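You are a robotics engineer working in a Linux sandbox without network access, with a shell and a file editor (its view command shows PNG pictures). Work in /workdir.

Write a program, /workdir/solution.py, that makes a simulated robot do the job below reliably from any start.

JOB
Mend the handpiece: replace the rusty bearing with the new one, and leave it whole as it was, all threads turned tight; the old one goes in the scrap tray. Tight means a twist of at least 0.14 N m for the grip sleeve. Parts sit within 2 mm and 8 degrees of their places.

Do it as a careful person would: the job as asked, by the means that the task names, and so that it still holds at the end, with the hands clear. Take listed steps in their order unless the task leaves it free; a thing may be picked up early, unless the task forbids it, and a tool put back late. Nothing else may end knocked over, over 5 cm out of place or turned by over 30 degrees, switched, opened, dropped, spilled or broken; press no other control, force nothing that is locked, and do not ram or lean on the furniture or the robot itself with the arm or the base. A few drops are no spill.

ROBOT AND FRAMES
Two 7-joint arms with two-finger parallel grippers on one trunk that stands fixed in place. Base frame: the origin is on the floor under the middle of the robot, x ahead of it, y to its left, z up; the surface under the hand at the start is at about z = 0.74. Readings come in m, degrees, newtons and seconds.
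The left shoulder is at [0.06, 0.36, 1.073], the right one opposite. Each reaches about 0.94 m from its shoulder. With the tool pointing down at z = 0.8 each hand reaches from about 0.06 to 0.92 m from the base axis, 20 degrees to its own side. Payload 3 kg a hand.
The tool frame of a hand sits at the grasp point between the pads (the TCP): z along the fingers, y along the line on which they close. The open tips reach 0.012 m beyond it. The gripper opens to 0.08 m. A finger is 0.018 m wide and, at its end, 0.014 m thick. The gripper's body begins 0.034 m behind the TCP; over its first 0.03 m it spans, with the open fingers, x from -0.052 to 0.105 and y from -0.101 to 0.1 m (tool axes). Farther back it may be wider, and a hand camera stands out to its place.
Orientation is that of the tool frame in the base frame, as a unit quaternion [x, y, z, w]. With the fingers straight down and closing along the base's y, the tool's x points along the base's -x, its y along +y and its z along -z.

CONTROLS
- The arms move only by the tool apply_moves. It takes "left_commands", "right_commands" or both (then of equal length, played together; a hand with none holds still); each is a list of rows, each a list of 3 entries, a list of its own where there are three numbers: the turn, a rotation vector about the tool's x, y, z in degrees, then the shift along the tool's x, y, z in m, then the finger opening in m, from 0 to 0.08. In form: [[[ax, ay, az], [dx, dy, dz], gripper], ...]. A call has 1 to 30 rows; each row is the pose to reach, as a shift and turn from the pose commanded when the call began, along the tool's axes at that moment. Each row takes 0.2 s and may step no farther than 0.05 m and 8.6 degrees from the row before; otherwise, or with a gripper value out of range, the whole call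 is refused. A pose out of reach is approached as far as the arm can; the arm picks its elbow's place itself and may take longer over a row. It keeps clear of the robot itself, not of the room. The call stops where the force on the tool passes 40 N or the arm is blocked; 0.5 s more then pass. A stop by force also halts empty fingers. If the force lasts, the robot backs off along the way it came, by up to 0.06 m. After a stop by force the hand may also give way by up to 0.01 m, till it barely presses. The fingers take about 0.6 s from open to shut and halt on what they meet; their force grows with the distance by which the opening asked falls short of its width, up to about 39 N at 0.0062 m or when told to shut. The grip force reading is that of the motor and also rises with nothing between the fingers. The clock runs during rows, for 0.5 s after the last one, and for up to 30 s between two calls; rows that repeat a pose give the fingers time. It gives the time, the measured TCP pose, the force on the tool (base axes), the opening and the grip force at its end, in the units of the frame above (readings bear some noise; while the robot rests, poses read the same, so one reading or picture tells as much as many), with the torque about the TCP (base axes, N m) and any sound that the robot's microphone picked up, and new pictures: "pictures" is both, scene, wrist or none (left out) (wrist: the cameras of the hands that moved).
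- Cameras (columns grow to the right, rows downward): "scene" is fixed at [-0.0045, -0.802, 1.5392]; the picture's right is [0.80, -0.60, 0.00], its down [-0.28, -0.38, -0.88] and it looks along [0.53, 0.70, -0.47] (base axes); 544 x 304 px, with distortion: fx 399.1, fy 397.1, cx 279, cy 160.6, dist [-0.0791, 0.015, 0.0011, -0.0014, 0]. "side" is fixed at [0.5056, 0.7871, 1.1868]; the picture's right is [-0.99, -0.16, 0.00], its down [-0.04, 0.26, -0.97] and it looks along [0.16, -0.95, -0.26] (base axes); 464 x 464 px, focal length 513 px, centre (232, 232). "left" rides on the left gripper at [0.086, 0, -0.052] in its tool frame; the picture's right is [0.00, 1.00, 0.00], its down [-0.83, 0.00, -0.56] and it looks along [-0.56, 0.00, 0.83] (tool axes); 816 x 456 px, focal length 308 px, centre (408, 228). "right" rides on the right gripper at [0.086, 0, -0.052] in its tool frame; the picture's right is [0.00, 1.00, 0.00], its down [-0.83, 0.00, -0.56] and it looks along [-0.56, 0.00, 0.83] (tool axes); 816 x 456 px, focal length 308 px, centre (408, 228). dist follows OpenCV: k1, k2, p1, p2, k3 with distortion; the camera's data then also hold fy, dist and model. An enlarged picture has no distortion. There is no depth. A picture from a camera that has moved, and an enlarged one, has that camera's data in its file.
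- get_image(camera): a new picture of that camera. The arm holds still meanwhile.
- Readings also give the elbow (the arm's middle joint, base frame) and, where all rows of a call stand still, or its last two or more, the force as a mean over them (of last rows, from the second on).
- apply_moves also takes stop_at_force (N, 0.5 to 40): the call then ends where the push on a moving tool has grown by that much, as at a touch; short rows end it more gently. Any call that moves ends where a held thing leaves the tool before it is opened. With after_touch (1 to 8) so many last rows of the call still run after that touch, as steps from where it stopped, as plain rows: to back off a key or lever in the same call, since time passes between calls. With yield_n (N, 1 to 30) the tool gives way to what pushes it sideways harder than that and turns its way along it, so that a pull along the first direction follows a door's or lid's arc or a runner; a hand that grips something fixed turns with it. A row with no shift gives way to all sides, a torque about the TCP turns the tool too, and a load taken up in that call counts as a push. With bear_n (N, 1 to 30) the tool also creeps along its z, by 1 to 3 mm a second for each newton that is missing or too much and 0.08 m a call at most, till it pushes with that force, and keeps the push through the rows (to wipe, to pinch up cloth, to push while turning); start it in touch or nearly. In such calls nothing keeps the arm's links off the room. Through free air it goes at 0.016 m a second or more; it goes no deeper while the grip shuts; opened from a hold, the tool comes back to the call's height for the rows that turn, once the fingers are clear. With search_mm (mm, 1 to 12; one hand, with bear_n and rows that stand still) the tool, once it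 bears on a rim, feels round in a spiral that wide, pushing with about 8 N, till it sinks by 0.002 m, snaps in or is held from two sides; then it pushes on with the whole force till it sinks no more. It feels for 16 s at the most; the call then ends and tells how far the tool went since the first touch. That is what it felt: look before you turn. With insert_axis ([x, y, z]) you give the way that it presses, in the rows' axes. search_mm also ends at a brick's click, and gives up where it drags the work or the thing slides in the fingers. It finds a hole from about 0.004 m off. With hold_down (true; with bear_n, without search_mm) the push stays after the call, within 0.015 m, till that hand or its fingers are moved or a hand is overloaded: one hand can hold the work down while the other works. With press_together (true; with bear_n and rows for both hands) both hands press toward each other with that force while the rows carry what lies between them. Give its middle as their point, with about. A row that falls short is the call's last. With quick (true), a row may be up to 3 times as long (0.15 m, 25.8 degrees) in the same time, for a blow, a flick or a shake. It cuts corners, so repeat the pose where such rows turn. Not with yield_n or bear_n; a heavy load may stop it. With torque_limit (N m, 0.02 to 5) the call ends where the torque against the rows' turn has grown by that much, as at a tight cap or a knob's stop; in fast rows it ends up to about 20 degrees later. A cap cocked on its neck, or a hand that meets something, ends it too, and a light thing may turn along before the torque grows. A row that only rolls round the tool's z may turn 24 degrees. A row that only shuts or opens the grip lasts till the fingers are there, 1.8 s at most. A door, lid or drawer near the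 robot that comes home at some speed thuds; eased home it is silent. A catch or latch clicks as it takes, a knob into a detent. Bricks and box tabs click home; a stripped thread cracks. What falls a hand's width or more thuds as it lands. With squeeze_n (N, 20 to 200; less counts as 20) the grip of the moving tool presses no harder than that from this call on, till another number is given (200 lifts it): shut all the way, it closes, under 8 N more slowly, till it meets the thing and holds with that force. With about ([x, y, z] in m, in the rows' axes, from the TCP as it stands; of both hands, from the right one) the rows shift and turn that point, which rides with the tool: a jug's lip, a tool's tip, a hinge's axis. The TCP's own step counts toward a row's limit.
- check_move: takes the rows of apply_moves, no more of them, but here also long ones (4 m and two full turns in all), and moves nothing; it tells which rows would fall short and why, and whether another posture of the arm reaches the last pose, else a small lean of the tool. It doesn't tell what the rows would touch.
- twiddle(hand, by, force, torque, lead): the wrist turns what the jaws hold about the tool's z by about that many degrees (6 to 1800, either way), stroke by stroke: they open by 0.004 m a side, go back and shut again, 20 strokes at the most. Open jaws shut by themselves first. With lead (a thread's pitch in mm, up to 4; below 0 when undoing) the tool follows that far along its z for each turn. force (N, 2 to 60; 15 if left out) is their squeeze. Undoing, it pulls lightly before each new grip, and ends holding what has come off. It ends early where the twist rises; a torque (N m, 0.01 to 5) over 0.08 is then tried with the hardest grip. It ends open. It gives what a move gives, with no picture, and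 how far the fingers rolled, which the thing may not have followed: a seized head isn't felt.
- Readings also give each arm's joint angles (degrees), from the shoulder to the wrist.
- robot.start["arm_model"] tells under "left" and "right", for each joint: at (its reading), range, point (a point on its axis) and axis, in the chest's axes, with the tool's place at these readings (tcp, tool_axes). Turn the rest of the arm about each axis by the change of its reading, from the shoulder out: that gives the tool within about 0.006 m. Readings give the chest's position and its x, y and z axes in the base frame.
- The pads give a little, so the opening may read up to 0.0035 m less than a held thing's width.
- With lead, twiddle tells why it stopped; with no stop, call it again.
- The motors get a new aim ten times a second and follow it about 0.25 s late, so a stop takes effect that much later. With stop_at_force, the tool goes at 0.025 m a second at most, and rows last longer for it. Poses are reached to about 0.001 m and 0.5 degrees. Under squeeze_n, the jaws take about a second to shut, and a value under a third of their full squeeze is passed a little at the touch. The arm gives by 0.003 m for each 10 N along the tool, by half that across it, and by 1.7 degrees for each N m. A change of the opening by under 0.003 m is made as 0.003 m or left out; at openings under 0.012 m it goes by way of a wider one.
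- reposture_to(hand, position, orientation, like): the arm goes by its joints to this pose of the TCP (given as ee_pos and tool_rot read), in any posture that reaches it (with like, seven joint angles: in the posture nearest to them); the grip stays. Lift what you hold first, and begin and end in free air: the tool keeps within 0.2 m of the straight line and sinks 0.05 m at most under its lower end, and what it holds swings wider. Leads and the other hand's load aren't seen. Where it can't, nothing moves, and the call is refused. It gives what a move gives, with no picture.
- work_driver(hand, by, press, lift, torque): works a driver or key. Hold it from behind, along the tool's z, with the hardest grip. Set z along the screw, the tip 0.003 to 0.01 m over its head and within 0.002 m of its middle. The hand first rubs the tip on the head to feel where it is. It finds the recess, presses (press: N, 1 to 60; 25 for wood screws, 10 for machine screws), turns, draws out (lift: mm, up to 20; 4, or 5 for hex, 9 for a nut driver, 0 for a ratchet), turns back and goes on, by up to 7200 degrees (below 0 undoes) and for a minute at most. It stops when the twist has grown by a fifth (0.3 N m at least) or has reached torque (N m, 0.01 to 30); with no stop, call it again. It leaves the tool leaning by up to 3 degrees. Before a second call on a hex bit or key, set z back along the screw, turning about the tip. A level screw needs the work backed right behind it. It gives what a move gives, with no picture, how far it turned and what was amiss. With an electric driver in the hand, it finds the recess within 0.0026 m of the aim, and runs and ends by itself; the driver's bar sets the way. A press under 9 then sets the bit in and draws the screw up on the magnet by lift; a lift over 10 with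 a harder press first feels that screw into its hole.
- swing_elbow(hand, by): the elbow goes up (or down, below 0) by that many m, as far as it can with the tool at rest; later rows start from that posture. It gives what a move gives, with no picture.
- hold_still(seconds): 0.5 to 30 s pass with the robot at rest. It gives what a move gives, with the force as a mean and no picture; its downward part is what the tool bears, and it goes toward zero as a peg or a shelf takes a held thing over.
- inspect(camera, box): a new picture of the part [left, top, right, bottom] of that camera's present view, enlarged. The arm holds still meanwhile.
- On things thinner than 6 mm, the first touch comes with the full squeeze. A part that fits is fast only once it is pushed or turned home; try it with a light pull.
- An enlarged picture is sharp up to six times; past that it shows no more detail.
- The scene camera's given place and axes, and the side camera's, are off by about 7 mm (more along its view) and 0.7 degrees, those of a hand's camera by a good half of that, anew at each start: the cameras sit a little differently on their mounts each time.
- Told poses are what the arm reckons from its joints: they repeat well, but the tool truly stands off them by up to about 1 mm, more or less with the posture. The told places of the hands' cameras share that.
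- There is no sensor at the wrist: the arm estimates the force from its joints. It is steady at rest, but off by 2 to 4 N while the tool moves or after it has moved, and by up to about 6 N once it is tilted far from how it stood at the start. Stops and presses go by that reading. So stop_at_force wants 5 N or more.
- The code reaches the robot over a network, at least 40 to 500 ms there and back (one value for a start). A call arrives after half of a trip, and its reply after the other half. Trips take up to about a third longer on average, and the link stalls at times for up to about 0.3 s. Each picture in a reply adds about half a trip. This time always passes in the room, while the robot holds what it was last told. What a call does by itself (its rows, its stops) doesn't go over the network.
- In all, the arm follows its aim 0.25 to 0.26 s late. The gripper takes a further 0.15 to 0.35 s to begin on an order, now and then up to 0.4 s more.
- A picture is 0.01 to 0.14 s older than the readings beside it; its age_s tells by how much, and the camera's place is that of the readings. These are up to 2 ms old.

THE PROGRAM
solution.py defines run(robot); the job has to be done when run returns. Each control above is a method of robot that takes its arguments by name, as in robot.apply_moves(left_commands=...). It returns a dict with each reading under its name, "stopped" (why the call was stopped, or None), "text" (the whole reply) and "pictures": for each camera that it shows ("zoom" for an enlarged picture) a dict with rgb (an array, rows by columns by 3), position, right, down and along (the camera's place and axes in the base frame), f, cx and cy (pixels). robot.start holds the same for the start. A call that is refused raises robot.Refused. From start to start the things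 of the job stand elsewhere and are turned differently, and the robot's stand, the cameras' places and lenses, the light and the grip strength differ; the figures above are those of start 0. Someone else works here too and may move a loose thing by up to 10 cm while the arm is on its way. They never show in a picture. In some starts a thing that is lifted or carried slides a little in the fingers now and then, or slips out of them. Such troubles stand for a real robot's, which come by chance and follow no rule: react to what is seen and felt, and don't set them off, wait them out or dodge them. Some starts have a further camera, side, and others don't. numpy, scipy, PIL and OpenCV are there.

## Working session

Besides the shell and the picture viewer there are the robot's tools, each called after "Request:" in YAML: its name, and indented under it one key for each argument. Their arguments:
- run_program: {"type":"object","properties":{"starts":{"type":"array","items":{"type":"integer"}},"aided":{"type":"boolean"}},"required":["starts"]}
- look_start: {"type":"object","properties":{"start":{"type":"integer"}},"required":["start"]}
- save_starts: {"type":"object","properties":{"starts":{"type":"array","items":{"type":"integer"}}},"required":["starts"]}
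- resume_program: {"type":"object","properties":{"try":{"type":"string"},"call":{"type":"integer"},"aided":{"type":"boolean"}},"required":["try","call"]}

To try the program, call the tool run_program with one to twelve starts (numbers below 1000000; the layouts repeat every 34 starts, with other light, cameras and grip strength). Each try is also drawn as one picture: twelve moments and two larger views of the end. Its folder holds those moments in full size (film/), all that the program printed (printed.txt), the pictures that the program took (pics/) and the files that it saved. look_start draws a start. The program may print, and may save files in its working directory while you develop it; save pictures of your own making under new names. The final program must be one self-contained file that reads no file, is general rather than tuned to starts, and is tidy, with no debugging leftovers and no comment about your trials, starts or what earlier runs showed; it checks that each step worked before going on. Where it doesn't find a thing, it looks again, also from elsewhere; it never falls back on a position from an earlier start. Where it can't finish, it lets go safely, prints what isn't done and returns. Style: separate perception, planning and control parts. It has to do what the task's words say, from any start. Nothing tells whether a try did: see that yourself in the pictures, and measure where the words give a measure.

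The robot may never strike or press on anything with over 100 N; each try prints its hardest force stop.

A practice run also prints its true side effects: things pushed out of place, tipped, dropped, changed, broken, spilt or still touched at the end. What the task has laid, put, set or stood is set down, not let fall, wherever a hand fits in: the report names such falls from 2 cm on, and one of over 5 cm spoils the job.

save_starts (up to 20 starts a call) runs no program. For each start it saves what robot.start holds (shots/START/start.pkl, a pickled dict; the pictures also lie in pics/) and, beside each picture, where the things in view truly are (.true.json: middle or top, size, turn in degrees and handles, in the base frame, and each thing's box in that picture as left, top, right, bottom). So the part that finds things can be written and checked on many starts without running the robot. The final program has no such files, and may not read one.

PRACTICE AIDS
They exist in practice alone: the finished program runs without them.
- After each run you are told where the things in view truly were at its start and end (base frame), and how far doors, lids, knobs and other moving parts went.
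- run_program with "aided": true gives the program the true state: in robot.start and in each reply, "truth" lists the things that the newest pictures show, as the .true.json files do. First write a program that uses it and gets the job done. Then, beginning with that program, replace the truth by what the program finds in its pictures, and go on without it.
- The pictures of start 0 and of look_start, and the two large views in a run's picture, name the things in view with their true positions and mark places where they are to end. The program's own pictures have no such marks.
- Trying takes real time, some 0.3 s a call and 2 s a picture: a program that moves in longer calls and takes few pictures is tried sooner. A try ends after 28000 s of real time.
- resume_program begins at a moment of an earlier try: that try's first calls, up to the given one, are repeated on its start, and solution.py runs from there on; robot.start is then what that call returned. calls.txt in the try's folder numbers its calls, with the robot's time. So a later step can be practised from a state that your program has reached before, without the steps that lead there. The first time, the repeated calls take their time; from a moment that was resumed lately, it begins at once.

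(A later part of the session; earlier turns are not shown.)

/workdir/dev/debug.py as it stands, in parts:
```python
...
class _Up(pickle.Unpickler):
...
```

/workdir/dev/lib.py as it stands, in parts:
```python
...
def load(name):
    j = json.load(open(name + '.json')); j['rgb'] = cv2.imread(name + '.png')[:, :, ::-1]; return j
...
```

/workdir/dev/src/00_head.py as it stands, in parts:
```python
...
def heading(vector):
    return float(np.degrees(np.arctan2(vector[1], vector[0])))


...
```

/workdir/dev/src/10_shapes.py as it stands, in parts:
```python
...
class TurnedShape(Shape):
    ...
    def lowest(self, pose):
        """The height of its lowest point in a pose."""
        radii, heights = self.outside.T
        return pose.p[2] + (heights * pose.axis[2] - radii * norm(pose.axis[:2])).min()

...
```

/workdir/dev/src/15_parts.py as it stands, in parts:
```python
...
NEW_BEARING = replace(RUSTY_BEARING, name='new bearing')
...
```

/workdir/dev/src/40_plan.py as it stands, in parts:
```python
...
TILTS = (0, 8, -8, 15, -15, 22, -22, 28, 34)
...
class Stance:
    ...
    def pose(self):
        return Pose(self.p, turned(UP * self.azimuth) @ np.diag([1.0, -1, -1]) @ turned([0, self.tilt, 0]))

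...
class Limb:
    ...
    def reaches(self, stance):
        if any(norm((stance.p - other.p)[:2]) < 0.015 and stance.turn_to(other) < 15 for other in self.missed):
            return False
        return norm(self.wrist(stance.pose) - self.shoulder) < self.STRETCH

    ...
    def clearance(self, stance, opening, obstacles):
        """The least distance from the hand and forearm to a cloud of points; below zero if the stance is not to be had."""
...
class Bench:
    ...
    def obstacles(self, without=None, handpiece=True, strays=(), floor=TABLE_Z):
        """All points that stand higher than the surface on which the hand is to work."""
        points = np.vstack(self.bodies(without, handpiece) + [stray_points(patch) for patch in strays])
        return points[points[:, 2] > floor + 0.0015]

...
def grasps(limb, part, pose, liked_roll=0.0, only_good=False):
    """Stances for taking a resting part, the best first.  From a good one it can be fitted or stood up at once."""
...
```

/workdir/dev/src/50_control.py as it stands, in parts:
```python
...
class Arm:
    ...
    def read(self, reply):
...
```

```bash
cd /workdir/dev; sed -n 331,630p src/60_job.py
```

```text
            self.check_hold()
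            self.land(*landing)
        return landing is not None

    def stance_at_block(self, tilts):
        limb, place = self.worker.limb, self.bench.bur_in_block().place(BUR.grip * UP)
        candidates = stances_over(limb, place, tilts, self.liked_roll)
        return self.first_in_reach(self.worker, rank_stances(limb, candidates, BUR.opening, self.bench.obstacles()))

    def stow_bur(self):
        """Stand the held bur in the middle hole of its block.  Returns False if it does not get in there."""
        arm = self.arm
        self.find_block()
        stance = self.stance_at_block([arm.hold.tilt])
        if stance is None:
            return False
        hole = self.bench.block.place(HOLE_PLACES[1])
        arm.travel(self.carrying_to(stance.azimuth, hole + 0.02 * UP))
        self.check_hold()
        fit = locate_holes(arm.zoom(hole, 0.05), self.bench.block)
        if fit.support < 0.45:
            return False
        self.bench.block = fit.pose
        hole = aim = fit.pose.place(HOLE_PLACES[1])
        for _ in range(8):
            arm.settle(self.carrying_to(stance.azimuth, aim + 0.003 * UP))
            if arm.feel_down(self.carrying_to(stance.azimuth, aim - 0.004 * UP), 3.5, 0.001):
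                break
            view = arm.zoom(hole, 0.04)
            tip = view.tool.place(locate_in_fingers(view, arm.hold)[0].foot)
            rim = locate_holes(view, self.bench.block).pose.place(HOLE_PLACES[1])
            aim = at_height(view.tool.place(arm.hold.foot), hole[2]) + rim - view.on_level(view.project(tip), hole[2])
            arm.move(arm.stance.raised(0.005))
        else:
            return False
        arm.feel_down(self.carrying_to(stance.azimuth, aim - HOLE_DEPTH * UP), 3.5, 0.003)
        self.let_go()
        self.bench.loose[BUR] = self.bench.bur_in_block()
        arm.move(arm.stance.raised(0.035), speed=0.01)
        if not self.sees_resting(BUR, self.bench.loose[BUR], 0.005):
            raise Trouble('the bur does not stand in its block')
        return True

    def release(self):
        """Open the hand in use without letting anything fall, and raise it."""
        arm = self.arm
        if arm.is_loaded and arm.hold.part not in self.mounted:
            stance, _ = needed(self.spot_on_table(arm), f'there is no room to set the {arm.hold.part.name} down')
            arm.travel(hovering(stance, arm.hold))
            arm.feel_down(stance, 3, 0.002)
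        if arm.hold:
            self.let_go()
        arm.rise()


# ======================================================================================
# The job: work at the handpiece
# ======================================================================================

TIGHTENING_TORQUE = 0.3
THREAD_PITCH = 1.0      # in mm
ENTRY_SHIFTS = np.array([(0, 0, 0), (0, 0, 0), (1, 0, 0), (-1, 0, 0), (0, 1, 0), (0, -1, 0), (2, 0, 0), (-2, 0, 0)]) * MM


class Fitter(Handler):
    """Takes parts off the handpiece and puts them on."""

    def __init__(self, robot):
        super().__init__(robot)
        self.sleeve_tight = True

    def is_deep(self, part):
        """Whether the end of the spindle keeps upright fingers from getting down to a bearing."""
        return part in BEARINGS and self.mounted[part] + part.grip < LOWEST_TCP_OVER_SPINDLE - 0.0015

    def grip_on_spindle(self, part):
        self.use(self.worker)
        foot = at_height(self.axis, self.mounted[part])
        stance = self.post.at_height(max(foot[2] + part.grip, LOWEST_TCP_OVER_SPINDLE))
        if self.is_deep(part):
            stance = needed(self.stance_at_handpiece(foot[2] + 0.013, RING_TILT, RING_SWING),
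                            f'there is no room to get at the {part.name}')
            stance = stance.bringing(tip_edge(RING_TILT), foot - 0.002 * UP - MM * towards(stance.azimuth))
        elif part is BUR:
            at_block = self.stance_at_block(TILTS)
            stance = (at_block and self.stance_at_handpiece(stance.p[2], at_block.tilt)) or stance
        self.grip(part, stance, Pose(foot))

    def leave_on_spindle(self, part):
        """Let go of a part on the spindle and see where it is then."""
        height = self.arm.pose.place(self.arm.hold.foot)[2]
        self.let_go()
        if not self.sees_on_spindle(part, max(height, part.seat) + 0.012, 0.3):
            raise Trouble(f'the {part.name} is not seen on the spindle')

    def note_seat(self, part):
        """See how a part looks in its right place, before it is first touched."""
        if part.shape not in self.height_bias:
            self.sees_on_spindle(part, part.seat + 0.012, 0.3)
            bias = self.mounted[part] - part.seat
            self.height_bias[part.shape] = bias if abs(bias) < 0.002 else 0.0
            self.mounted[part] = part.seat

    def take_off(self, part):
        """Take a part off the handpiece and lift it clear."""
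        arm = self.worker
        self.note_seat(part)
        for _ in range(3):
            if self.is_deep(part):
                self.grip_on_spindle(part)
                arm.wring(arm.stance, self.axis, RING_SWING, arm.aim.p[2] + 0.022, 0.00004)
                self.leave_on_spindle(part)
        if self.is_deep(part):
            raise Trouble(f'the {part.name} does not come up the spindle')
        self.grip_on_spindle(part)
        stance = arm.stance
        clear_z = stance.p[2] + max(part.mouth, SPINDLE_TOP) - self.mounted[part] + 0.003
        if part in BEARINGS:
            arm.wring(stance, self.axis, SWING, clear_z, 0.000035)
            for _ in range(3):
                if arm.pose.p[2] < clear_z - 0.002:
                    arm.wring(stance, self.axis, SWING, arm.aim.p[2] + 0.004, 0.000035)
        else:
            if part is SLEEVE:
                self.sleeve_tight = False
                if not arm.twiddle_until('come off', by=-1800, lead=-THREAD_PITCH):
                    raise Trouble('the grip sleeve does not come off its thread')
            arm.move(arm.stance.raised(0.02), speed=0.002, free=False)
        arm.move(arm.stance.at_height(max(clear_z, arm.aim.p[2]) + 0.007), speed=0.008)
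        del self.mounted[part]
        self.check_hold()

    def entry_azimuth(self):
        """The azimuth from which the worker can fit the part as it is held now, or None."""
        hold = self.arm.hold
        if self.arm is not self.worker or not hold.is_sound:
            return None
        if abs(hold.tilt) < 3:
            return self.post.azimuth
        part = hold.part
        stance = self.stance_at_handpiece(part.seat + part.grip, hold.tilt, SWING if part in BEARINGS else 0)
        return stance and stance.azimuth

    def fetch(self, part):
        """Bring a part over the spindle with a hold from which it can be fitted.  Returns the hand's azimuth."""
        for _ in range(5):
            if self.arm.hold is None:
                self.pick_up(part, self.worker)
            tilt, azimuth = self.arm.hold.tilt, self.entry_azimuth()
            if azimuth is not None:
                self.arm.cross_to(self.carrying_to(azimuth, at_height(self.axis, SPINDLE_TOP)))
                if self.check_hold().is_sound and abs(self.arm.hold.tilt - tilt) < 5:
                    return azimuth
            self.set_down(self.worker)
        raise Trouble(f'no good hold is to be had on the {part.name}')

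    def enter(self, part, azimuth):
        """Start the held part on the spindle.  Returns whether it went on."""
        arm = self.arm
        for shift in ENTRY_SHIFTS @ turned(azimuth * UP).T:
            mouth = self.carrying_to(azimuth, at_height(self.axis + shift, max(part.mouth, SPINDLE_TOP)))
            arm.settle(mouth.raised(0.006))
            if part in BEARINGS:
                arm.move(mouth.raised(0.001), speed=0.003)
                arm.wring(mouth, self.axis, SWING, mouth.p[2] - 0.009, 0.00002)
                went_on = arm.pose.p[2] < mouth.p[2] - 0.002
            else:
                depth = max(part.mouth, SPINDLE_TOP) - max(min(part.mouth, SPINDLE_TOP) - 0.005, part.seat + 0.006)
                went_on = arm.feel_down(mouth.raised(-depth), 6, 0.002)
            if went_on:
                self.mounted[part] = arm.pose.place(arm.hold.foot)[2]
                return True
            arm.move(mouth.raised(0.008), speed=0.005)
            if not self.check_hold().is_sound:
                break
        return False

    def drive(self, part):
        """Bring a part that is held on the spindle as near to its seat as this hold allows, and let go."""
        arm = self.arm
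        stance = arm.stance
        seated = stance.raised(part.seat - stance.pose.place(arm.hold.foot)[2])
        if part in BEARINGS and stance.tilt > RING_TILT - 5:
            arm.wring(stance, self.axis, RING_SWING, seated.p[2] - 0.008, 0.00003)
        elif part in BEARINGS:
            arm.wring(stance, self.axis, SWING, max(seated.p[2] - 0.007, LOWEST_TCP_OVER_SPINDLE), 0.00003)
        elif part is SLEEVE:
            arm.feel_down(seated, 5, 0.003)
            if abs(stance.tilt) < 1.5 and norm((stance.p - self.axis)[:2]) < 0.001:
                self.sleeve_tight = arm.twiddle_until('torque asked', by=1800, lead=THREAD_PITCH, torque=TIGHTENING_TORQUE)
        elif part in (CONE, BUR):
            arm.feel_down(seated.raised(-0.005), 32 if part is CONE else 22, 0.002)
        else:
            arm.feel_down(seated.at_height(max(seated.p[2], LOWEST_TCP_OVER_SPINDLE)), 4, 0.004)
        self.leave_on_spindle(part)

    def is_home(self, part, tolerance):
        off = abs(self.mounted[part] - part.seat)
        return off < (0.0025 if part is SPRING else tolerance) and (self.sleeve_tight or part is not SLEEVE)


# ======================================================================================
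# The job: its steps
# ======================================================================================

LIKED_ROLLS = (0, 0, -60, 60, -120, 0, -60, 60)      # one for each attempt at a step


class Job(Fitter):
    """The steps.  Each goes on from wherever its part is, so that it can be tried again after trouble."""

    def lay_aside(self, part):
        if part in self.mounted:
            self.take_off(part)
        if self.arm.hold and not (part is BUR and self.stow_bur()):
            self.set_down(self.worker)

    def scrap(self, part):
        if part in self.mounted:
            self.take_off(part)
        arm = self.worker
        for _ in range(4):
            if self.bench.in_tray(part):
                return
            if self.arm.hold is None:
                self.pick_up(part, arm)
            if not self.lay_in_tray():
                arm = self.other(self.arm)
                self.set_down(arm)
        raise Trouble('the tray cannot be got at')

    def check_scrapped(self, part):
        if self.bench.in_tray(part):
            self.find_tray()
            if not self.sees_resting(part, self.bench.loose[part], 0.012):
                self.find(part, self.bench.tray.p)
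        self.scrap(part)

    def fit(self, part):
        if part not in self.mounted:
            if not self.enter(part, self.fetch(part)):
                self.set_down(self.worker)
                raise Trouble(f'the {part.name} does not go onto the spindle')
            self.drive(part)
        for _ in range(3):
            if self.is_home(part, 0.001):
                return
            self.grip_on_spindle(part)
            self.drive(part)
        if not self.is_home(part, 0.0018):
            self.take_off(part)
            raise Trouble(f'the {part.name} does not go home')

    def recover(self, part):
        """Get the hand into free air, and find out where a part has got to."""
        arm = self.arm
        if arm.is_loaded and part not in self.mounted:
            arm.rise()
            with suppress(Trouble):
                self.check_hold()
                return
        self.release()
        self.find(part, self.bench.loose[part].p if part in self.bench.loose else arm.pose.p)

    def persist(self, step, part):
        for attempt, self.liked_roll in enumerate(LIKED_ROLLS):
            try:
                if attempt:
                    self.recover(part)
                return step(part)
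            except Trouble as trouble:
                if isinstance(trouble, DeadEnd) or attempt == len(LIKED_ROLLS) - 1:
                    raise

    def run(self):
        steps = [(f'take the {part.name} off', self.lay_aside, part) for part in STACK[:0:-1]]
        steps += [('put the rusty bearing in the scrap tray', self.scrap, RUSTY_BEARING)]
        steps += [(f'fit the {part.name}', self.fit, part) for part in (NEW_BEARING, *STACK[1:])]
        steps += [('see that the rusty bearing is in the scrap tray', self.check_scrapped, RUSTY_BEARING)]
        try:
            self.survey()
            while steps:
                self.persist(*steps[0][1:])
                steps.pop(0)
        except Trouble as trouble:
            print(f'Gave up: {trouble}.')
            print('Not done: ' + '; '.join(name for name, _, _ in steps) + '.')
        if self.arm is not None:
            with suppress(Trouble):
                self.release()
            with suppress(Trouble):
                self.retire(self.arm)


def run(robot):
    Job(robot).run()
```

```bash
cd /workdir/dev; cat debug.py; cat lib.py; cat build.sh; cat ../ov.py; ls; ls ../runs | tail -20
```

```text
# ---- development tracing ----
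import functools, traceback
np.set_printoptions(precision=4, suppress=True, linewidth=200)
class _D: t = 0; truth = {}; n = 0; job = None; depth = 0; calls = 0
_KEY = {'bur': 'grinding bur', 'nose cone': 'nose cone', 'grip sleeve': 'grip sleeve', 'front bearing': 'red', 'spring': 'prel', 'spacer': 'brass', 'rusty bearing': 'rusty', 'new bearing': 'bearing'}
def _tr(part):
    for k, t in _D.truth.items():
        if k.startswith(_KEY[part.name]): return t
def _log(*a): print('%6.1f c%d' % (_D.t, _D.calls) + ' ' * _D.depth, *a)
class _Spy:
    def __init__(s, r): s._r = r; s.start = r.start; s.Refused = r.Refused
    def __getattr__(s, k):
        f = getattr(s._r, k)
        def g(**kw):
            _D.calls += 1
            r = f(**kw); _D.t = r.get('time_s', _D.t)
            if k == 'check_move':
                if 'every row' not in r['text']: _log('  check:', r['text'][:130].replace('\n', ' '))
                return r
            if r.get('truth'): _D.truth.update({t['name']: t for t in r['truth'] if 'centre' in t})
            x = [l[:150] for l in r['text'].split('\n') if l.startswith(('heard', 'stopped', 'fingers rolled')) or 'out of reach' in l]
            if x or r.get('stopped'): _log('  !', x or r['stopped'][:150])
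            return r
        return g
def _trace(cls, name, post=None, quiet=False):
    f = getattr(cls, name)
    @functools.wraps(f)
    def g(s, *a, **k):
        nm = ' '.join(x.name for x in a if isinstance(x, Part))
        if not quiet: _log('>', name, nm)
        _D.depth += 1
        try: r = f(s, *a, **k)
        except Trouble as e:
            if not getattr(e, 'told', 0): _log('TROUBLE in', name, ':', str(e)[:160]); e.told = 1
            raise
        finally: _D.depth -= 1
        if post: _log(' ', name, nm, post(s, r, *a))
        return r
    setattr(cls, name, g)
def _overlay(view, shape, pose, tag):
    im = ((view.rgb / 255) ** 0.7 * 255).astype(np.uint8)[:, :, ::-1].copy()
    _, px, _ = projected_outline(shape, pose, view)
    for (u, v), ok in zip(px, view.shows(px)):
        if abs(u) < 5000 and abs(v) < 5000: cv2.circle(im, (int(round(u * 16)), int(round(v * 16))), 16, (0, 255, 255) if ok else (255, 0, 255), -1, cv2.LINE_AA, 4)
    im = im[::-1, ::-1].copy(); cv2.putText(im, tag, (190, 22), 0, 0.7, (0, 0, 255), 2)
    _D.n += 1; cv2.imwrite('o%03d.jpg' % _D.n, im)
    import pickle
    pickle.dump(dict(png=cv2.imencode('.png', view.rgb.astype(np.uint8))[1], blind=cv2.imencode('.png', view.blind)[1], told=(view.told.p, view.told.R), camera=(view.camera.p, view.camera.R), f=view.f, centre=view.centre, tint=view.table_tint, truth=_D.truth, pose=(pose.p, pose.R)), open('o%03d.pkl' % _D.n, 'wb'))
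_ls = locate_shape
def locate_shape(shape, view, *a, **k):
    fit = _ls(shape, view, *a, **k)
    parts = [p for p in (BUR, CONE, SLEEVE, FRONT_BEARING, SPRING, SPACER, RUSTY_BEARING, NEW_BEARING) if p.shape is shape or (p is BUR and shape is SUNK_BUR) or (p is SPRING and shape is HELD_SPRING)]
    nm = parts[0].name if parts else 'wire'; c = fit.pose.place(shape.middle); e = ''
    ts = [t for t in map(_tr, parts) if t]
    if ts:
        t = min(ts, key=lambda t: norm(c - t['centre'])); e = 'err %s tilt %s' % (((c - t['centre']) * 1e3).round(1), t['tilt'])
    _overlay(view, shape, fit.pose, 'c%d %s %.2f' % (_D.calls, nm, fit.support))
    _log('   fit o%03d %s sup %.2f seen %.2f at %s lean %.1f %s' % (_D.n, nm, fit.support, fit.seen, fit.pose.p, angle_between(fit.pose.axis, UP), e))
    return fit
_st = lambda a: 'p %s lag %.1f w %.4f' % (a.pose.p, a.lag * 1e3, a.width)
_sn = lambda s: s and 'az %.0f tilt %.0f p %s' % (s.azimuth, s.tilt, s.p)
for _n in ('survey', 'lay_aside', 'fit', 'take_off', 'set_down', 'pick_up', 'stow_bur', 'scrap', 'check_scrapped', 'search', 'recover', 'find', 'drive', 'lay_in_tray', 'release', 'look_around'):
    _trace(Job, _n)
_trace(Job, 'check_hold', lambda s, r: 'foot %s tilt %.1f w %.4f' % ((r.foot * 1e3).round(1), r.tilt, s.arm.width), True)
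_trace(Job, 'find_axis', lambda s, r, *a: '%s %s mount %s %.2f' % (r, s.arm.side, s.arm.mount_error.p, s.arm.mount_support), True)
_trace(Job, 'grip', lambda s, r, *a: s.arm.side + ' ' + _st(s.arm) + ' q7 %.0f tilt %.0f' % (s.arm.roll, a[1].tilt), True)
_trace(Job, 'is_home', lambda s, r, p, t: '%s off %.1f' % (r, (s.mounted[p] - p.seat) * 1e3), True)
_trace(Job, 'enter', lambda s, r, *a: r)
_trace(Job, 'identify', lambda s, r, *a: '%s at %s' % (r, a[1]), True)
_trace(Job, 'choose_landing', lambda s, r, *a: r and _sn(r[0]), True)
_trace(Job, 'choose_grasp', lambda s, r, *a: _sn(r), True)
_trace(Arm, 'feel_down', lambda s, r, *a: '%s to %.4f %s' % (r, a[0].p[2], _st(s)), True)
_trace(Arm, 'wring', lambda s, r, *a: _st(s), True)
_fs = find_strays
def find_strays(views, bodies, centre, reach):
    r = _fs(views, bodies, centre, reach)
    if r:
        v = views[-1].ignoring(bodies); im = ((v.rgb / 255) ** 0.7 * 255).astype(np.uint8)[:, :, ::-1].copy(); im[v.blind > 0] //= 2
        for p in r: cv2.polylines(im, [v.project(p.pose.place([(a * p.length / 2, b * p.width / 2, 0) for a, b in ((1, 1), (1, -1), (-1, -1), (-1, 1))])).astype(np.int32)], True, (0, 255, 255), 1)
        _D.n += 1; cv2.imwrite('o%03d.jpg' % _D.n, im[::-1, ::-1])
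        _log('   strays o%03d' % _D.n, ['%s %.0fx%.0f' % (p.pose.p[:2].round(3), p.length * 1e3, p.width * 1e3) for p in r])
    return r
import pickle, os
_PARTS = {p.name: p for p in (*STACK, NEW_BEARING)}
class _Pk(pickle.Pickler):
    def persistent_id(s, o):
        if isinstance(o, Part): return ('part', o.name)
        if isinstance(o, Shape): return ('shape', next(n for n, p in _PARTS.items() if p.shape is o))
        if isinstance(o, _Spy): return ('robot', 0)
        if isinstance(o, type) and o.__module__ == Pose.__module__ and globals().get(o.__name__) is o: return ('class', o.__name__)
class _Up(pickle.Unpickler):
    def persistent_load(s, i):
        return {'part': lambda n: _PARTS[n], 'shape': lambda n: _PARTS[n].shape, 'robot': lambda n: _D.spy, 'class': lambda n: globals()[n]}[i[0]](i[1])
_D.step = 0; _D.skip = 0; _D.only = 99; _D.resume = None; _D.recovering = False
def _snap(job):
    with open('s%04d.pkl' % _D.calls, 'wb') as f: _Pk(f).dump((job, _D.step, _D.calls))
_persist = Job.persist
def _persist2(s, step, part):
    _D.step += 1
    if _D.step < _D.skip or _D.step >= _D.skip + _D.only: return
    _snap(s)
    if _D.recovering: _D.recovering = False; s.recover(part)
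    return _persist(s, step, part)
Job.persist = _persist2
_recover = Job.recover
def _recover2(s, part):
    _snap(s); return _recover(s, part)
Job.recover = _recover2
_DROPS = []     # (method, part name, height of the TCP or None, shift in xy)
def _dropper(name):
    f = getattr(Job, name)
    def g(s, *a, **k):
        for d in list(_DROPS):
            if s.arm.hold and d[:2] == (name, s.arm.hold.part.name):
                _DROPS.remove(d); arm = s.arm
                st = arm.stance; st = replace(st, p=at_height(s.axis + d[3], d[2]), tilt=d[4] if len(d) > 4 else st.tilt); arm.travel(st)
                _log('TEST DROP', d); arm.set_jaws(arm.hold.part.opening); arm.play([arm.stance] * 5); arm.rise(); arm.set_jaws(0.0)
        return f(s, *a, **k)
    setattr(Job, name, g)
for _n in ('set_down', 'stow_bur', 'lay_in_tray', 'entry_azimuth'): _dropper(_n)
def run(robot):
    _D.spy = _Spy(robot)
    try:
        if _D.resume:
            job, _D.skip, _D.calls = _Up(open(_D.resume, 'rb')).load(); job.survey = lambda: None
            _snap0 = _snap
            globals()['_snap'] = lambda j: None
        else: job = Job(_D.spy)
        job.run()
    except Exception: print(traceback.format_exc())
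    _log('END')
import glob, json, pickle, os
_d = os.path.dirname(os.path.abspath(__file__))
exec(compile(''.join(open(f).read() for f in sorted(glob.glob(_d + '/src/*.py'))), 'sol', 'exec'))
np.set_printoptions(precision=3, suppress=True, linewidth=170)
def load(name):
    j = json.load(open(name + '.json')); j['rgb'] = cv2.imread(name + '.png')[:, :, ::-1]; return j
def tru(j, name):
    for t in j.get('truth') or []:
        if t['name'].startswith(name) and 'centre' in t: return t
def overlay(view, items, label='', gamma=0.7, up=1):
    im = ((view.rgb / 255) ** gamma * 255).astype(np.uint8)[:, :, ::-1].copy()
    if up != 1: im = cv2.resize(im, None, fx=up, fy=up, interpolation=cv2.INTER_CUBIC)
    for shape, pose in items:
        _, px, _ = projected_outline(shape, pose, view)
        for (u, v), ok in zip((px + 0.5) * up - 0.5, view.shows(px)):
            if abs(u) < 5000 and abs(v) < 5000: cv2.circle(im, (int(round(u * 16)), int(round(v * 16))), 16, (0, 255, 255) if ok else (255, 0, 255), -1, cv2.LINE_AA, 4)
    im = im[::-1, ::-1].copy(); cv2.putText(im, label, (5, 18), 0, 0.6, (0, 0, 255), 2); return im
def sheet(ims, cols, out='/workdir/v/a.jpg', scale=1.0, crop=None):
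    if crop: ims = [i[:, i.shape[1] // 2 - crop // 2:i.shape[1] // 2 + crop // 2] for i in ims]
    ims = ims + [ims[0] * 0] * (-len(ims) % cols)
    im = np.vstack([np.hstack(ims[i:i + cols]) for i in range(0, len(ims), cols)])
    cv2.imwrite(out, cv2.resize(im, None, fx=scale, fy=scale, interpolation=cv2.INTER_AREA), [1, 90])
from scipy.spatial import cKDTree
def bundle(build, x0, sd, iters=8, radii=(6, 5, 4, 3, 2, 2, 1.5, 1.5)):
    """build(x) -> list of (view, mount, shape, pose). Gauss-Newton on edge matches."""
    x = np.array(x0, float); x0 = x.copy(); sd = np.array(sd, float)
    def outl(item):
        v, m, s, p = item; v.camera = v.told @ m; return projected_outline(s, p, v)[1:]
    for r in radii[:iters]:
        M = []
        for it in build(x):
            px, n = outl(it); ok = it[0].shows(px); px, n = px[ok], n[ok]
            g, w = match_edges(it[0], px, n, r); M.append((px, n, g, w))
        def res(x):
            o = []
            for it, (px, n, g, w) in zip(build(x), M):
                q, m = outl(it)
                k = cKDTree(np.c_[q, 6 * (m[:, 0]**2 - m[:, 1]**2), 12 * m[:, 0] * m[:, 1]]).query(np.c_[px, 6 * (n[:, 0]**2 - n[:, 1]**2), 12 * n[:, 0] * n[:, 1]])[1]
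                mm = m[k] * np.sign((m[k] * n).sum(1))[:, None]
                o.append(((q[k] - px) * unit(n + mm)).sum(1))
            return np.concatenate(o)
        g = np.concatenate([m[2] for m in M]); w = np.concatenate([m[3] for m in M])
        J = np.zeros((len(g), len(x)))
        for i in np.nonzero(sd)[0]:
            h = 0.02; d = np.eye(len(x))[i] * h; c = (res(x + d) - res(x - d)) / (2 * h); c[np.abs(c) > 60] = 0; J[:, i] = c * sd[i]
        st = np.zeros(len(x)); mv = (x - x0) / np.maximum(sd, 1e-9)
        for _ in range(4):
            t = 0.25 * w / (1 + ((g - J @ st) / (0.4 * r)) ** 2) ** 2
            st = np.linalg.solve(J.T @ (J * t[:, None]) + np.eye(len(x)), J.T @ (t * g) - mv)
        x = x + st * sd
    e = g - J @ st
    for it in build(x): outl(it)
    return x, np.mean(np.minimum(1.6 * w, 1) * np.exp(-0.5 * e ** 2)), np.median(np.abs(e))
def mount(x): return Pose(np.array(x[:3]) * MM, turned(x[3:6]))
def told_mount(st, side):
    s = pickle.load(open(f'/workdir/shots/{st}/start.pkl', 'rb'))
    return Pose(np.array(s[side + '_ee_pos']), Rotation.from_quat(s[side + '_tool_rot']).as_matrix()).inverse() @ View(s['pictures'][side]).told
_E = {}
def err_of(st, side):
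    if (st, side) not in _E:
        s = pickle.load(open(f'/workdir/shots/{st}/start.pkl', 'rb')); v = View(s['pictures'][side])
        f = locate_shape(finger_shape(s[side + '_width']), v, [v.told @ CAMERA_MOUNT.inverse()], lattice(span(.008,.0007),span(.008,.0007),span(.011,.001)) @ v.told.R.T, .0007, [.003]*3, [.2]*3)
        _E[st, side] = CAMERA_MOUNT.inverse() @ f.pose.inverse() @ v.told
    return _E[st, side]
def dview(name):
    st = int(name.split('start')[1].split('/')[0]); j = load('/workdir/runs/' + name); side = 'right' if st % 34 in (1, 28) else 'left'
    v = View(j, err_of(st, side)); v.E = err_of(st, side); v.tool = v.told @ CAMERA_MOUNT.inverse(); v.j = j
    for b in FINGER_BLOCKS:
        for c in on_both_fingers(b, j['width']): v.cover(v.tool.place(c))
    return v
def oview(run, n):
    d = pickle.load(open(glob.glob('/workdir/runs/%s*/o%03d.pkl' % (run, n))[0], 'rb')); R = d['told'][1]
    v = View(dict(rgb=cv2.imdecode(d['png'], -1), position=d['told'][0], right=R[:, 0], down=R[:, 1], along=R[:, 2], f=d['f'], cx=d['centre'][0] + .5, cy=d['centre'][1] + .5))
    v.camera = Pose(*d['camera']); v.blind = cv2.imdecode(d['blind'], -1); v.table_tint = d['tint']; v.truth = d['truth']; v.fit = Pose(*d['pose']); return v
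#!/bin/bash
cd /workdir/dev
if [ "$1" = final ]; then cat src/*.py > ../solution.py; else cat src/*.py debug.py $1 > ../solution.py; fi
python3 -c "import ast;ast.parse(open('/workdir/solution.py').read())"; wc -l ../solution.py
import sys,glob,cv2,numpy as np
# ov.py rundir n n n ... : sheet of overlays, centre crops
d=glob.glob('/workdir/runs/'+sys.argv[1]+'*')[0]; ims=[]; w=456
for a in sys.argv[2:]:
    if a.startswith('w'): w=int(a[1:]); continue
    f=d+'/o%03d.jpg'%int(a) if a.isdigit() else glob.glob(d+'/pics/%03d_*.png'%int(a[1:]))[0]
    im=cv2.imread(f)
    if not a.isdigit(): im=im[::-1,::-1].copy(); cv2.putText(im,a,(190,22),0,.7,(0,0,255),2)
    im=cv2.resize(im,(816,456)); ims.append(im[:,408-w//2:408+w//2])
c=min(len(ims),1830//w); ims+=[ims[0]*0]*(-len(ims)%c)
cv2.imwrite('/workdir/v/a.jpg',np.vstack([np.hstack(ims[i:i+c]) for i in range(0,len(ims),c)]),[1,90])
base.py
build.sh
cal1.py
cal2.py
cal3.py
cal4.py
cal5.py
cal6.py
cal7.py
debug.py
lib.py
mk.sh
mounts.json
src
src_v1
t.py
t1.py
t2.py
t3.py
t_tear.py
undef.py
x1.py
x2.py
025_start16
026_start0
026_start1
026_start16
026_start22
026_start8
027_start0
028_start0
028_start16
029_start0
029_start1
029_start16
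029_start22
030_start22
031_start22
032_start22
033_start0
033_start1
033_start16
033_start22
```

```bash
cd /workdir/dev; cat > snap.py <<'EOF'
from lib import *
exec(compile(open('/workdir/dev/debug.py').read().split('_D.step = 0')[0].split('import pickle, os')[1].join(['import pickle, os', '']), 'dbg', 'exec'))
class _Spy: pass
class _D: spy = None
def snap(path): return _Up(open(path, 'rb')).load()[0]
EOF
cat > t4.py <<'EOF'
from snap import *
for f in ['/workdir/runs/033_start16/s0349.pkl'] + sorted(glob.glob('/workdir/runs/033_start22/s*.pkl'))[7:8]:
    j = snap(f); b = j.bench; print(f, b.card.p, heading(b.card.R[:,0]), b.plate.p)
    part = NEW_BEARING; pose = b.loose[part]; print(pose.p, pose.axis, part.shape.lowest(pose))
    obs = b.obstacles(part, floor=part.shape.lowest(pose))
    limb = j.worker.limb
    print([ (round(s.azimuth), s.tilt, s.p[2].round(4), round(limb.clearance(s, part.opening, obs)*1e3), limb.reaches(s)) for s in grasps(limb, part, pose, 0, True)])
EOF
python3 t4.py; ls ../runs/033_start22/s*.pkl
```

```text
/workdir/runs/033_start16/s0349.pkl [0.867 0.058 0.74 ] 7.499999999999999 [0.69 0.07 0.74]
[0.803 0.06  0.74 ] [ 0. -0.  1.] 0.7399942281195159
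[(153, 0, np.float64(0.7535), -1000, False), (163, 0, np.float64(0.7535), -1000, False), (143, 0, np.float64(0.7535), -1000, False), (173, 0, np.float64(0.7535), -1000, False), (133, 0, np.float64(0.7535), -1000, False), (183, 0, np.float64(0.7535), -1000, False), (123, 0, np.float64(0.7535), -1000, False), (193, 0, np.float64(0.7535), -1000, False), (113, 0, np.float64(0.7535), -1000, False), (203, 0, np.float64(0.7535), -1000, False), (103, 0, np.float64(0.7535), -1000, False), (213, 0, np.float64(0.7535), -1000, False), (93, 0, np.float64(0.7535), -1000, False), (223, 0, np.float64(0.7535), -1000, False), (83, 0, np.float64(0.7535), -1000, False), (233, 0, np.float64(0.7535), -1000, False), (73, 0, np.float64(0.7535), -1000, False), (243, 0, np.float64(0.7535), -1000, False), (63, 0, np.float64(0.7535), -1000, False), (253, 0, np.float64(0.7535), -1000, False), (263, 0, np.float64(0.7535), -1000, False), (53, 0, np.float64(0.7535), -1000, False), (43, 0, np.float64(0.7535), -1000, False), (33, 0, np.float64(0.7535), -1000, False), (23, 0, np.float64(0.7535), -1000, False), (13, 0, np.float64(0.7535), -1000, False), (3, 0, np.float64(0.7535), -1000, False), (-7, 0, np.float64(0.7535), -1000, False), (-17, 0, np.float64(0.7535), -1000, False), (-27, 0, np.float64(0.7535), -1000, False), (-37, 0, np.float64(0.7535), -1000, False)]
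/workdir/runs/033_start22/s0280.pkl [0.946 0.019 0.74 ] 10.499999999999998 [0.791 0.169 0.74 ]
[0.822 0.219 0.749] [ 0.085  0.996 -0.039] 0.7398799801783835
[(265, -25, np.float64(0.7562), -1000, False), (85, 45, np.float64(0.7563), -1000, False), (265, -21, np.float64(0.7559), -64, True), (85, 41, np.float64(0.7565), -1000, False), (265, 45, np.float64(0.7563), -1, True), (85, -25, np.float64(0.7562), -5, True)]
../runs/033_start22/s0064.pkl
../runs/033_start22/s0100.pkl
../runs/033_start22/s0123.pkl
../runs/033_start22/s0148.pkl
../runs/033_start22/s0182.pkl
../runs/033_start22/s0215.pkl
../runs/033_start22/s0238.pkl
../runs/033_start22/s0280.pkl
../runs/033_start22/s0290.pkl
../runs/033_start22/s0300.pkl
../runs/033_start22/s0309.pkl
../runs/033_start22/s0318.pkl
../runs/033_start22/s0328.pkl
../runs/033_start22/s0341.pkl
```

```bash
cd /workdir/dev; cat > t4.py <<'EOF'
from snap import *
for f in ['/workdir/runs/033_start16/s0349.pkl','/workdir/runs/033_start22/s0300.pkl']:
    j = snap(f); b = j.bench; print(f, b.card.p, heading(b.card.R[:,0]), b.plate.p, [ (s.p, s.azimuth, s.tilt) for s in j.worker.limb.missed])
    part = NEW_BEARING
    if part not in b.loose: continue
    pose = b.loose[part]; print(pose.p, pose.axis, part.shape.lowest(pose))
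    print({p.name: q.p for p, q in b.loose.items()})
    obs = b.obstacles(part, floor=part.shape.lowest(pose))
    for arm in j.arms:
      limb = arm.limb
      for t in TILTS:
        print(arm.side, t, ' '.join('%d:%d'%(round(s.azimuth), round(limb.clearance(s, part.opening, obs)*1e3)) for s in sorted(grasps(limb, part, pose, 0), key=lambda s: s.azimuth) if s.tilt==t and limb.reaches(s)))
EOF
python3 t4.py; grep -n "choose_grasp" ../runs/033_start{16,22}/printed.txt | head -20
```

```text
/workdir/runs/033_start16/s0349.pkl [0.867 0.058 0.74 ] 7.499999999999999 [0.69 0.07 0.74] []
[0.803 0.06  0.74 ] [ 0. -0.  1.] 0.7399942281195159
{'bur': array([0.772, 0.27 , 0.745]), 'nose cone': array([0.6 , 0.01, 0.74]), 'grip sleeve': array([0.541, 0.025, 0.74 ]), 'front bearing': array([0.631, 0.161, 0.74 ]), 'spring': array([0.768, 0.146, 0.74 ]), 'spacer': array([0.721, 0.176, 0.74 ]), 'rusty bearing': array([ 0.727, -0.107,  0.744]), 'new bearing': array([0.803, 0.06 , 0.74 ])}
left 0 
left 8 -37:-38 -27:-40 -17:-43 -7:-44 3:-45 13:-45 23:-43 33:-42
left -8 103:-25 113:-28 123:-31 133:-35 143:-38 153:-40 163:-43 173:-44 183:-45 193:-45 203:-43 213:-42
left 15 -37:-36 -27:-40 -17:-44 -7:-49 3:-53 13:-55 23:-54 33:-51 43:-46
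left -15 93:-12 103:-18 113:-23 123:-28 133:-32 143:-36 153:-40 163:-44 173:-49 183:-53 193:-55 203:-54 213:-51 223:-46
left 22 -37:-24 -27:-29 -17:-36 -7:-38 3:-45 13:-51 23:-56 33:-58 43:-54
left -22 93:-11 103:-10 113:-17 123:-17 133:-21 143:-24 153:-29 163:-36 173:-38 183:-45 193:-51 203:-56 213:-58 223:-54
left 28 -37:-28 -27:-39 -17:-48 -7:-53 3:-50 13:-44 23:-47 33:-52 43:-51 53:-43 263:-13
left 34 -37:-31 -27:-46 -17:-59 -7:-67 3:-63 13:-52 23:-37 33:-40 43:-41 53:-34 263:-13
right 0 
right 8 
right -8 
right 15 
right -15 
right 22 
right -22 
right 28 364:-49 374:-42 384:-31 394:-19 404:-11
right 34 354:-67 364:-62 374:-50 384:-35 394:-19 404:-17
/workdir/runs/033_start22/s0300.pkl [0.946 0.019 0.74 ] 10.499999999999998 [0.791 0.169 0.74 ] []
[0.84  0.203 0.748] [-0.997  0.016  0.071] 0.7397917188688722
{'bur': array([0.87 , 0.37 , 0.745]), 'nose cone': array([0.689, 0.137, 0.74 ]), 'grip sleeve': array([0.69 , 0.197, 0.74 ]), 'front bearing': array([0.75 , 0.273, 0.74 ]), 'spring': array([0.794, 0.318, 0.74 ]), 'spacer': array([0.78 , 0.062, 0.74 ]), 'rusty bearing': array([ 0.753, -0.056,  0.744]), 'new bearing': array([0.84 , 0.203, 0.748])}
left 0 
left 8 
left -8 
left 15 -1:-54
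left -15 
left 22 
left -22 
left 28 
left 34 
right 0 
right 8 
right -8 
right 15 
right -15 
right 22 
right -22 
right 28 
right 34 
../runs/033_start16/printed.txt:141: 559.0 c270     choose_grasp new bearing None
../runs/033_start16/printed.txt:164: 592.8 c291     choose_grasp new bearing None
../runs/033_start16/printed.txt:187: 622.7 c313     choose_grasp new bearing None
../runs/033_start16/printed.txt:200: 633.8 c322     choose_grasp new bearing None
../runs/033_start16/printed.txt:213: 646.5 c331     choose_grasp new bearing None
../runs/033_start16/printed.txt:226: 657.5 c340     choose_grasp new bearing None
../runs/033_start16/printed.txt:239: 667.7 c349     choose_grasp new bearing None
../runs/033_start16/printed.txt:252: 678.6 c358     choose_grasp new bearing None
../runs/033_start22/printed.txt:155: 609.8 c280     choose_grasp new bearing None
../runs/033_start22/printed.txt:168: 625.4 c290     choose_grasp new bearing None
../runs/033_start22/printed.txt:181: 638.9 c300     choose_grasp new bearing None
../runs/033_start22/printed.txt:194: 651.5 c309     choose_grasp new bearing None
../runs/033_start22/printed.txt:207: 663.2 c318     choose_grasp new bearing None
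../runs/033_start22/printed.txt:220: 677.9 c328     choose_grasp new bearing None
../runs/033_start22/printed.txt:236: 696.0 c341     choose_grasp new bearing None
../runs/033_start22/printed.txt:255: 725.0 c357     choose_grasp new bearing None
```

```bash
cd /workdir/dev; cat t1.py; python3 - <<'EOF'
import json
j=json.load(open('/workdir/shots/16/pics/'+sorted(__import__('os').listdir('/workdir/shots/16/pics'))[2])) 
import glob
for f in glob.glob('/workdir/shots/16/pics/*scene*.true.json'):
    for t in json.load(open(f))['things']: print({k:v for k,v in t.items() if k!='box'})
EOF
grep -n "RING\|ring" src_v1/60_job.py | grep -v "bearing\|wring\|spring\|bringing" | head -20
```

```text
from lib import *
import time
def truths(s):
    T={}
    for f in glob.glob(f'/workdir/shots/{s}/pics/*.true.json'):
        for k,v in json.load(open(f)).items():
            if isinstance(v,list):
                for t in v:
                    if isinstance(t,dict) and 'centre' in t: T[t['name']]=np.array(t['centre'])
    return T
def mk(p,E,w=.08):
    v=View(p,E); v.table_tint=table_tint(v); tool=v.told@CAMERA_MOUNT.inverse()
    for b in FINGER_BLOCKS:
        for c in on_both_fingers(b,w): v.cover(tool.place(c))
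    return v
def rep(s,V):
    T=truths(s); H=T['grip sleeve']; sg=1 if H[1]>-.03 else -1; t=time.time()
    e=lambda p,q: 'None' if p is None else '%4.0f'%(norm((p.p-q)[:2])*1e3) if q is not None else str(p.p[:2])
    P=find_rectangle(V,np.array([.7,0,0]),.5,is_blue,PLATE_SIZE); c=P.p
    B=find_rectangle(V,c,.45,is_wood,BLOCK_SIZE); Tr=find_rectangle(V,c,.45,is_red,TRAY_SIZE); C=find_card(V,c); S=find_small_things(V,c,.35)
    print(s,'plate',e(P,H),'%.0f'%heading(P.R[:,0]),'block',e(B,H+sg*np.array([.08,.2,0])),'tray',e(Tr,T.get('scrap tray')),'card',None if C is None else (C.p[:2],'%.0f'%heading(C.R[:,0])),'small',[int(norm((p-T['bearing'])[:2])*1e3) for p in S],'%.1fs'%(time.time()-t))
    return C
if __name__=='__main__':
  for s in range(34):
    st=pickle.load(open(f'/workdir/shots/{s}/start.pkl','rb'))
    rep(s,[mk(st['pictures'][k],err_of(s,k)) for k in('left','right')])
  for s in (0,1,8,16,22):
    V=[mk(load(f'/workdir/runs/026_start{s}/survey{k}'),err_of(s,'right' if s==1 else 'left')) for k in range(4)]
    C=rep(s,V)
    best=[]
    for lean in np.arange(10,35,1.):
        d=.265*np.tan(np.radians(lean)); c=np.array([[0,-.21,0],[0,.21,0],[d,.21,.265],[d,-.21,.265]])
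        f=refine_shape(WireShape([straight(c[i],c[(i+1)%4],.005) for i in range(4)]),V,C,[.005,.005,0],[0,0,2],reach=8); best.append((round(f.support,2),lean,f.pose.p[:2]))
    print('   ',max(best,key=lambda x:x[0]))
{'name': 'bearing', 'centre': [0.802, 0.06, 0.743], 'size': [0.017, 0.017, 0.007], 'yaw': 31.0, 'tilt': 0, 'foot_top_z': [0.74, 0.747]}
{'name': 'grip sleeve', 'centre': [0.69, 0.07, 0.842], 'size': [0.027, 0.027, 0.054], 'yaw': -90.0, 'tilt': 0, 'foot_top_z': [0.815, 0.869]}
{'name': 'nose cone', 'centre': [0.69, 0.07, 0.877], 'size': [0.023, 0.023, 0.027], 'yaw': -90.0, 'tilt': 0, 'foot_top_z': [0.863, 0.89]}
{'name': 'grinding bur', 'centre': [0.69, 0.07, 0.892], 'size': [0.006, 0.006, 0.048], 'yaw': -90.0, 'tilt': 0, 'foot_top_z': [0.868, 0.917]}
{'name': 'scrap tray', 'top': [0.727, -0.107, 0.744], 'size': [0.09, 0.07], 'yaw': -97.0}
{'name': 'scrap tray', 'centre': [0.727, -0.107, 0.751], 'size': [0.1, 0.08, 0.022], 'yaw': -97.0, 'tilt': 0, 'foot_top_z': [0.74, 0.762]}
8:RING_TILT = 30.0
71:        if not self.identify(NEW_BEARING, find_small_things(views, plate.p, 0.35)):
72:            self.search(NEW_BEARING, plate.p)
120:        original = self.seen_seat[RUSTY_BEARING if part is NEW_BEARING else part]
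121:        return height is not None and abs(height - original) < SEAT_TOLERANCE * (2 if part is SPRING else 1)
132:        """Bring the camera of the arm in use within good sight of a place on the table."""
323:    def ring_stance(self, z, swing=0.0):
325:        stance = self.stance_at_handpiece(z + 0.015, [RING_TILT], swing)
344:        if part is RUSTY_BEARING:
345:            stance = self.ring_stance(part.seat - 0.002, swing=24)
355:        elif part is FRONT_BEARING:
367:        """Bring the held part over the spindle and start it on.  Returns the stance with its foot at the seat."""
372:        tight = part in (NEW_BEARING, FRONT_BEARING)
394:        stance = self.ring_stance(NEW_BEARING.seat + NEW_BEARING.shape.length)
405:        if part is NEW_BEARING:
407:        elif part is FRONT_BEARING:
420:        if part is NEW_BEARING:
432:        elif part is RUSTY_BEARING:
449:        for part in (BUR, CONE, SLEEVE, FRONT_BEARING, SPRING, SPACER, RUSTY_BEARING):
451:        for part in (NEW_BEARING, SPACER, SPRING, FRONT_BEARING, SLEEVE, CONE, BUR):
```

```bash
cd /workdir/dev; sed -n 320,425p src_v1/60_job.py; grep -n "wring\|is_home\|grip " ../runs/033_start1/printed.txt | tail -32 | cut -c1-150
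```

```text
    # Work at the handpiece

    def ring_stance(self, z, swing=0.0):
        """The tilted stance in which the fingertips' lowest edge lies across the spindle at a height."""
        stance = self.stance_at_handpiece(z + 0.015, [RING_TILT], swing)
        return stance.bringing(tip_edge(RING_TILT), at_height(self.axis, z))

    def wring_off(self, part, foot_z):
        arm = self.arm
        stance = self.post.at_height(max(foot_z + part.grip, LOWEST_TCP_OVER_SPINDLE))
        self.grip(part, stance, at_height(self.axis, foot_z))
        clear_z = stance.p[2] + SPINDLE_TOP - foot_z + 0.003
        arm.wring(stance, self.axis, 40, clear_z, 0.000035)
        for _ in range(3):
            if arm.pose.p[2] < clear_z - 0.002:
                arm.wring(stance, self.axis, 40, arm.aim.p[2] + 0.004, 0.000035)

    def take_off(self, part):
        """Take a part off the handpiece and lift it clear."""
        arm, foot = self.arm, at_height(self.axis, part.seat)
        stance = self.post.at_height(part.seat + part.grip)
        if part is BUR:
            stance = self.stance_at_handpiece(stance.p[2], [self.stance_at_block(TILTS).tilt])
        if part is RUSTY_BEARING:
            stance = self.ring_stance(part.seat - 0.002, swing=24)
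            self.grip(part, stance.bringing(tip_edge(RING_TILT), at_height(self.axis, part.seat - 0.002)
                                            - MM * towards(stance.azimuth)), foot)
            arm.wring(arm.stance, self.axis, 24, arm.aim.p[2] + 0.022, 0.00004)
            arm.relax()
            self.let_go()
            height = self.height_on_handpiece(part, part.seat - 0.002, part.seat + 0.026)
            if height is None or height + part.grip < LOWEST_TCP_OVER_SPINDLE - 0.001:
                raise Trouble('the rusty bearing has not come up the spindle')
            self.wring_off(part, height)
        elif part is FRONT_BEARING:
            self.wring_off(part, part.seat)
        else:
            self.grip(part, stance, foot)
            if part is SLEEVE and not any('come off' in (arm.twiddle(by=-1800, lead=-1.0) or '') for _ in range(4)):
                raise Trouble('the grip sleeve does not come off its thread')
            stance = arm.stance
            arm.move(stance.raised(0.02), speed=0.002, free=False)
        arm.move(arm.stance.at_height(max(part.mouth, SPINDLE_TOP) + part.grip + 0.01), speed=0.008)
        self.check_hold()

    def enter(self, part):
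        """Bring the held part over the spindle and start it on.  Returns the stance with its foot at the seat."""
        arm = self.arm
        azimuth = self.post.azimuth
        if abs(arm.hold.tilt) > 4:
            azimuth = self.stance_at_handpiece(part.seat + part.grip, [arm.hold.tilt]).azimuth
        tight = part in (NEW_BEARING, FRONT_BEARING)
        for attempt in range(7):
            over = at_height(self.axis, max(part.mouth, SPINDLE_TOP) + 0.006)
            arm.travel(self.carrying_to(azimuth, over))
            self.check_hold()
            over += (attempt > 1) * MM * towards(azimuth + 180 * attempt + 90 * (attempt // 4))
            arm.settle(self.carrying_to(azimuth, over))
            seated = self.carrying_to(azimuth, at_height(over, part.seat))
            stance_for = lambda foot_z: seated.raised(foot_z - part.seat)
            if tight:
                arm.move(stance_for(SPINDLE_TOP + 0.001), speed=0.003)
                arm.wring(seated, self.axis, 40, stance_for(SPINDLE_TOP - 0.009).p[2], 0.00002)
                if arm.pose.p[2] < stance_for(SPINDLE_TOP - 0.002).p[2]:
                    return seated
            elif arm.feel_down(stance_for(max(min(part.mouth, SPINDLE_TOP) - 0.005, part.seat + 0.006)), 6, 0.002):
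                return seated
            arm.move(stance_for(over[2]), speed=0.005)
        raise Trouble(f'the {part.name} does not go onto the spindle')

    def press_bearing_home(self):
        arm = self.arm
        arm_z = arm.pose.p[2] + 0.008
        stance = self.ring_stance(NEW_BEARING.seat + NEW_BEARING.shape.length)
        arm.travel(stance.at_height(SPINDLE_TOP + 0.02))
        arm.set_jaws(0.0095)
        arm.settle(stance.at_height(SPINDLE_TOP + 0.02))
        arm.move(stance.at_height(max(stance.p[2], arm_z) + 0.004), speed=0.008)
        arm.feel_down(stance.raised(-0.003), 30, 0.003)
        arm.move(stance.raised(0.02), speed=0.006)

    def put_on(self, part):
        arm = self.arm
        seated = self.enter(part)
        if part is NEW_BEARING:
            arm.wring(seated, self.axis, 40, LOWEST_TCP_OVER_SPINDLE, 0.000035)
        elif part is FRONT_BEARING:
            arm.wring(seated, self.axis, 40, seated.p[2] - 0.007, 0.00003)
        elif part is SLEEVE:
            arm.feel_down(seated, 5, 0.003)
            if not any('torque asked' in (arm.twiddle(by=1800, lead=1.0, torque=TIGHTENING_TORQUE) or '')
                       for _ in range(4)):
                raise Trouble('the grip sleeve does not come tight')
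        elif part in (CONE, BUR):
            arm.feel_down(seated.raised(-0.005), 32 if part is CONE else 22, 0.002, until_sound=True)
        else:
            arm.feel_down(seated.at_height(max(seated.p[2], LOWEST_TCP_OVER_SPINDLE)), 4, 0.004)
        arm.relax()
        self.let_go()
        if part is NEW_BEARING:
            self.press_bearing_home()
        if not self.is_seated(part):
            raise Trouble(f'the {part.name} is not home')

    # The steps
263: 840.2 c415    is_home new bearing False off 10.5
265: 844.0 c417     grip new bearing right p [ 0.661  -0.0704  0.8501] lag 0.2 w 0.0148 q7 13 tilt 0
266: 883.6 c423     wring  p [ 0.661  -0.0696  0.8988] lag 0.4 w 0.0148
277: 915.3 c440     wring  p [ 0.6609 -0.0702  0.8898] lag 1.9 w 0.0148
280: 954.9 c446     wring  p [ 0.6612 -0.0701  0.8526] lag 4.1 w 0.0148
282: 959.3 c450    is_home new bearing False off 13.1
283: 963.5 c452    grip new bearing right p [ 0.6611 -0.0707  0.8524] lag -0.2 w 0.0148 q7 12 tilt 0
285: 968.1 c453     wring  p [ 0.6611 -0.0703  0.8511] lag 2.6 w 0.0148
287: 972.3 c457    is_home new bearing False off 11.1
288: 976.6 c459    grip new bearing right p [ 0.6606 -0.0708  0.8503] lag -0.2 w 0.0148 q7 13 tilt 0
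290: 981.2 c460     wring  p [ 0.6606 -0.0706  0.8495] lag 1.0 w 0.0148
292: 985.6 c464    is_home new bearing False off 10.9
293: 989.4 c466    grip new bearing right p [ 0.661  -0.0703  0.8499] lag -0.3 w 0.0148 q7 13 tilt 0
295: 994.1 c467     wring  p [ 0.6607 -0.0704  0.8495] lag 1.0 w 0.0148
297: 998.5 c471    is_home new bearing False off 10.2
299:1002.5 c473     grip new bearing right p [ 0.6615 -0.0704  0.8496] lag -0.0 w 0.0148 q7 12 tilt 0
300:1042.2 c479     wring  p [ 0.6612 -0.0698  0.8985] lag 0.1 w 0.0148
311:1072.4 c495     wring  p [ 0.661 -0.07   0.889] lag 1.3 w 0.0148
314:1112.0 c501     wring  p [ 0.6615 -0.0701  0.8525] lag 4.0 w 0.0148
316:1116.2 c505    is_home new bearing False off 13.4
317:1120.0 c507    grip new bearing right p [ 0.6612 -0.0704  0.8528] lag -0.1 w 0.0148 q7 13 tilt 0
319:1124.6 c508     wring  p [ 0.6612 -0.0702  0.851 ] lag 2.5 w 0.0148
321:1128.8 c512    is_home new bearing False off 11.8
322:1134.0 c515    grip new bearing right p [ 0.6614 -0.0705  0.8508] lag -0.4 w 0.0148 q7 13 tilt 0
324:1138.7 c516     wring  p [ 0.6611 -0.0707  0.8499] lag 1.4 w 0.0148
326:1143.1 c520    is_home new bearing False off 10.2
327:1146.9 c522    grip new bearing right p [ 0.6611 -0.0703  0.8496] lag -0.1 w 0.0148 q7 13 tilt 0
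329:1151.5 c523     wring  p [ 0.661  -0.0702  0.8492] lag 0.7 w 0.0148
331:1155.9 c527    is_home new bearing False off 9.6
333:1159.9 c529     grip new bearing right p [ 0.6611 -0.0706  0.8486] lag -0.4 w 0.0148 q7 14 tilt 0
334:1199.5 c535     wring  p [ 0.6613 -0.07    0.8979] lag -0.5 w 0.0148
339:Not done: fit the new bearing; fit the spacer; fit the spring; fit the front bearing; fit the grip sleeve; fit the nose cone; fit the bur; see tha
```

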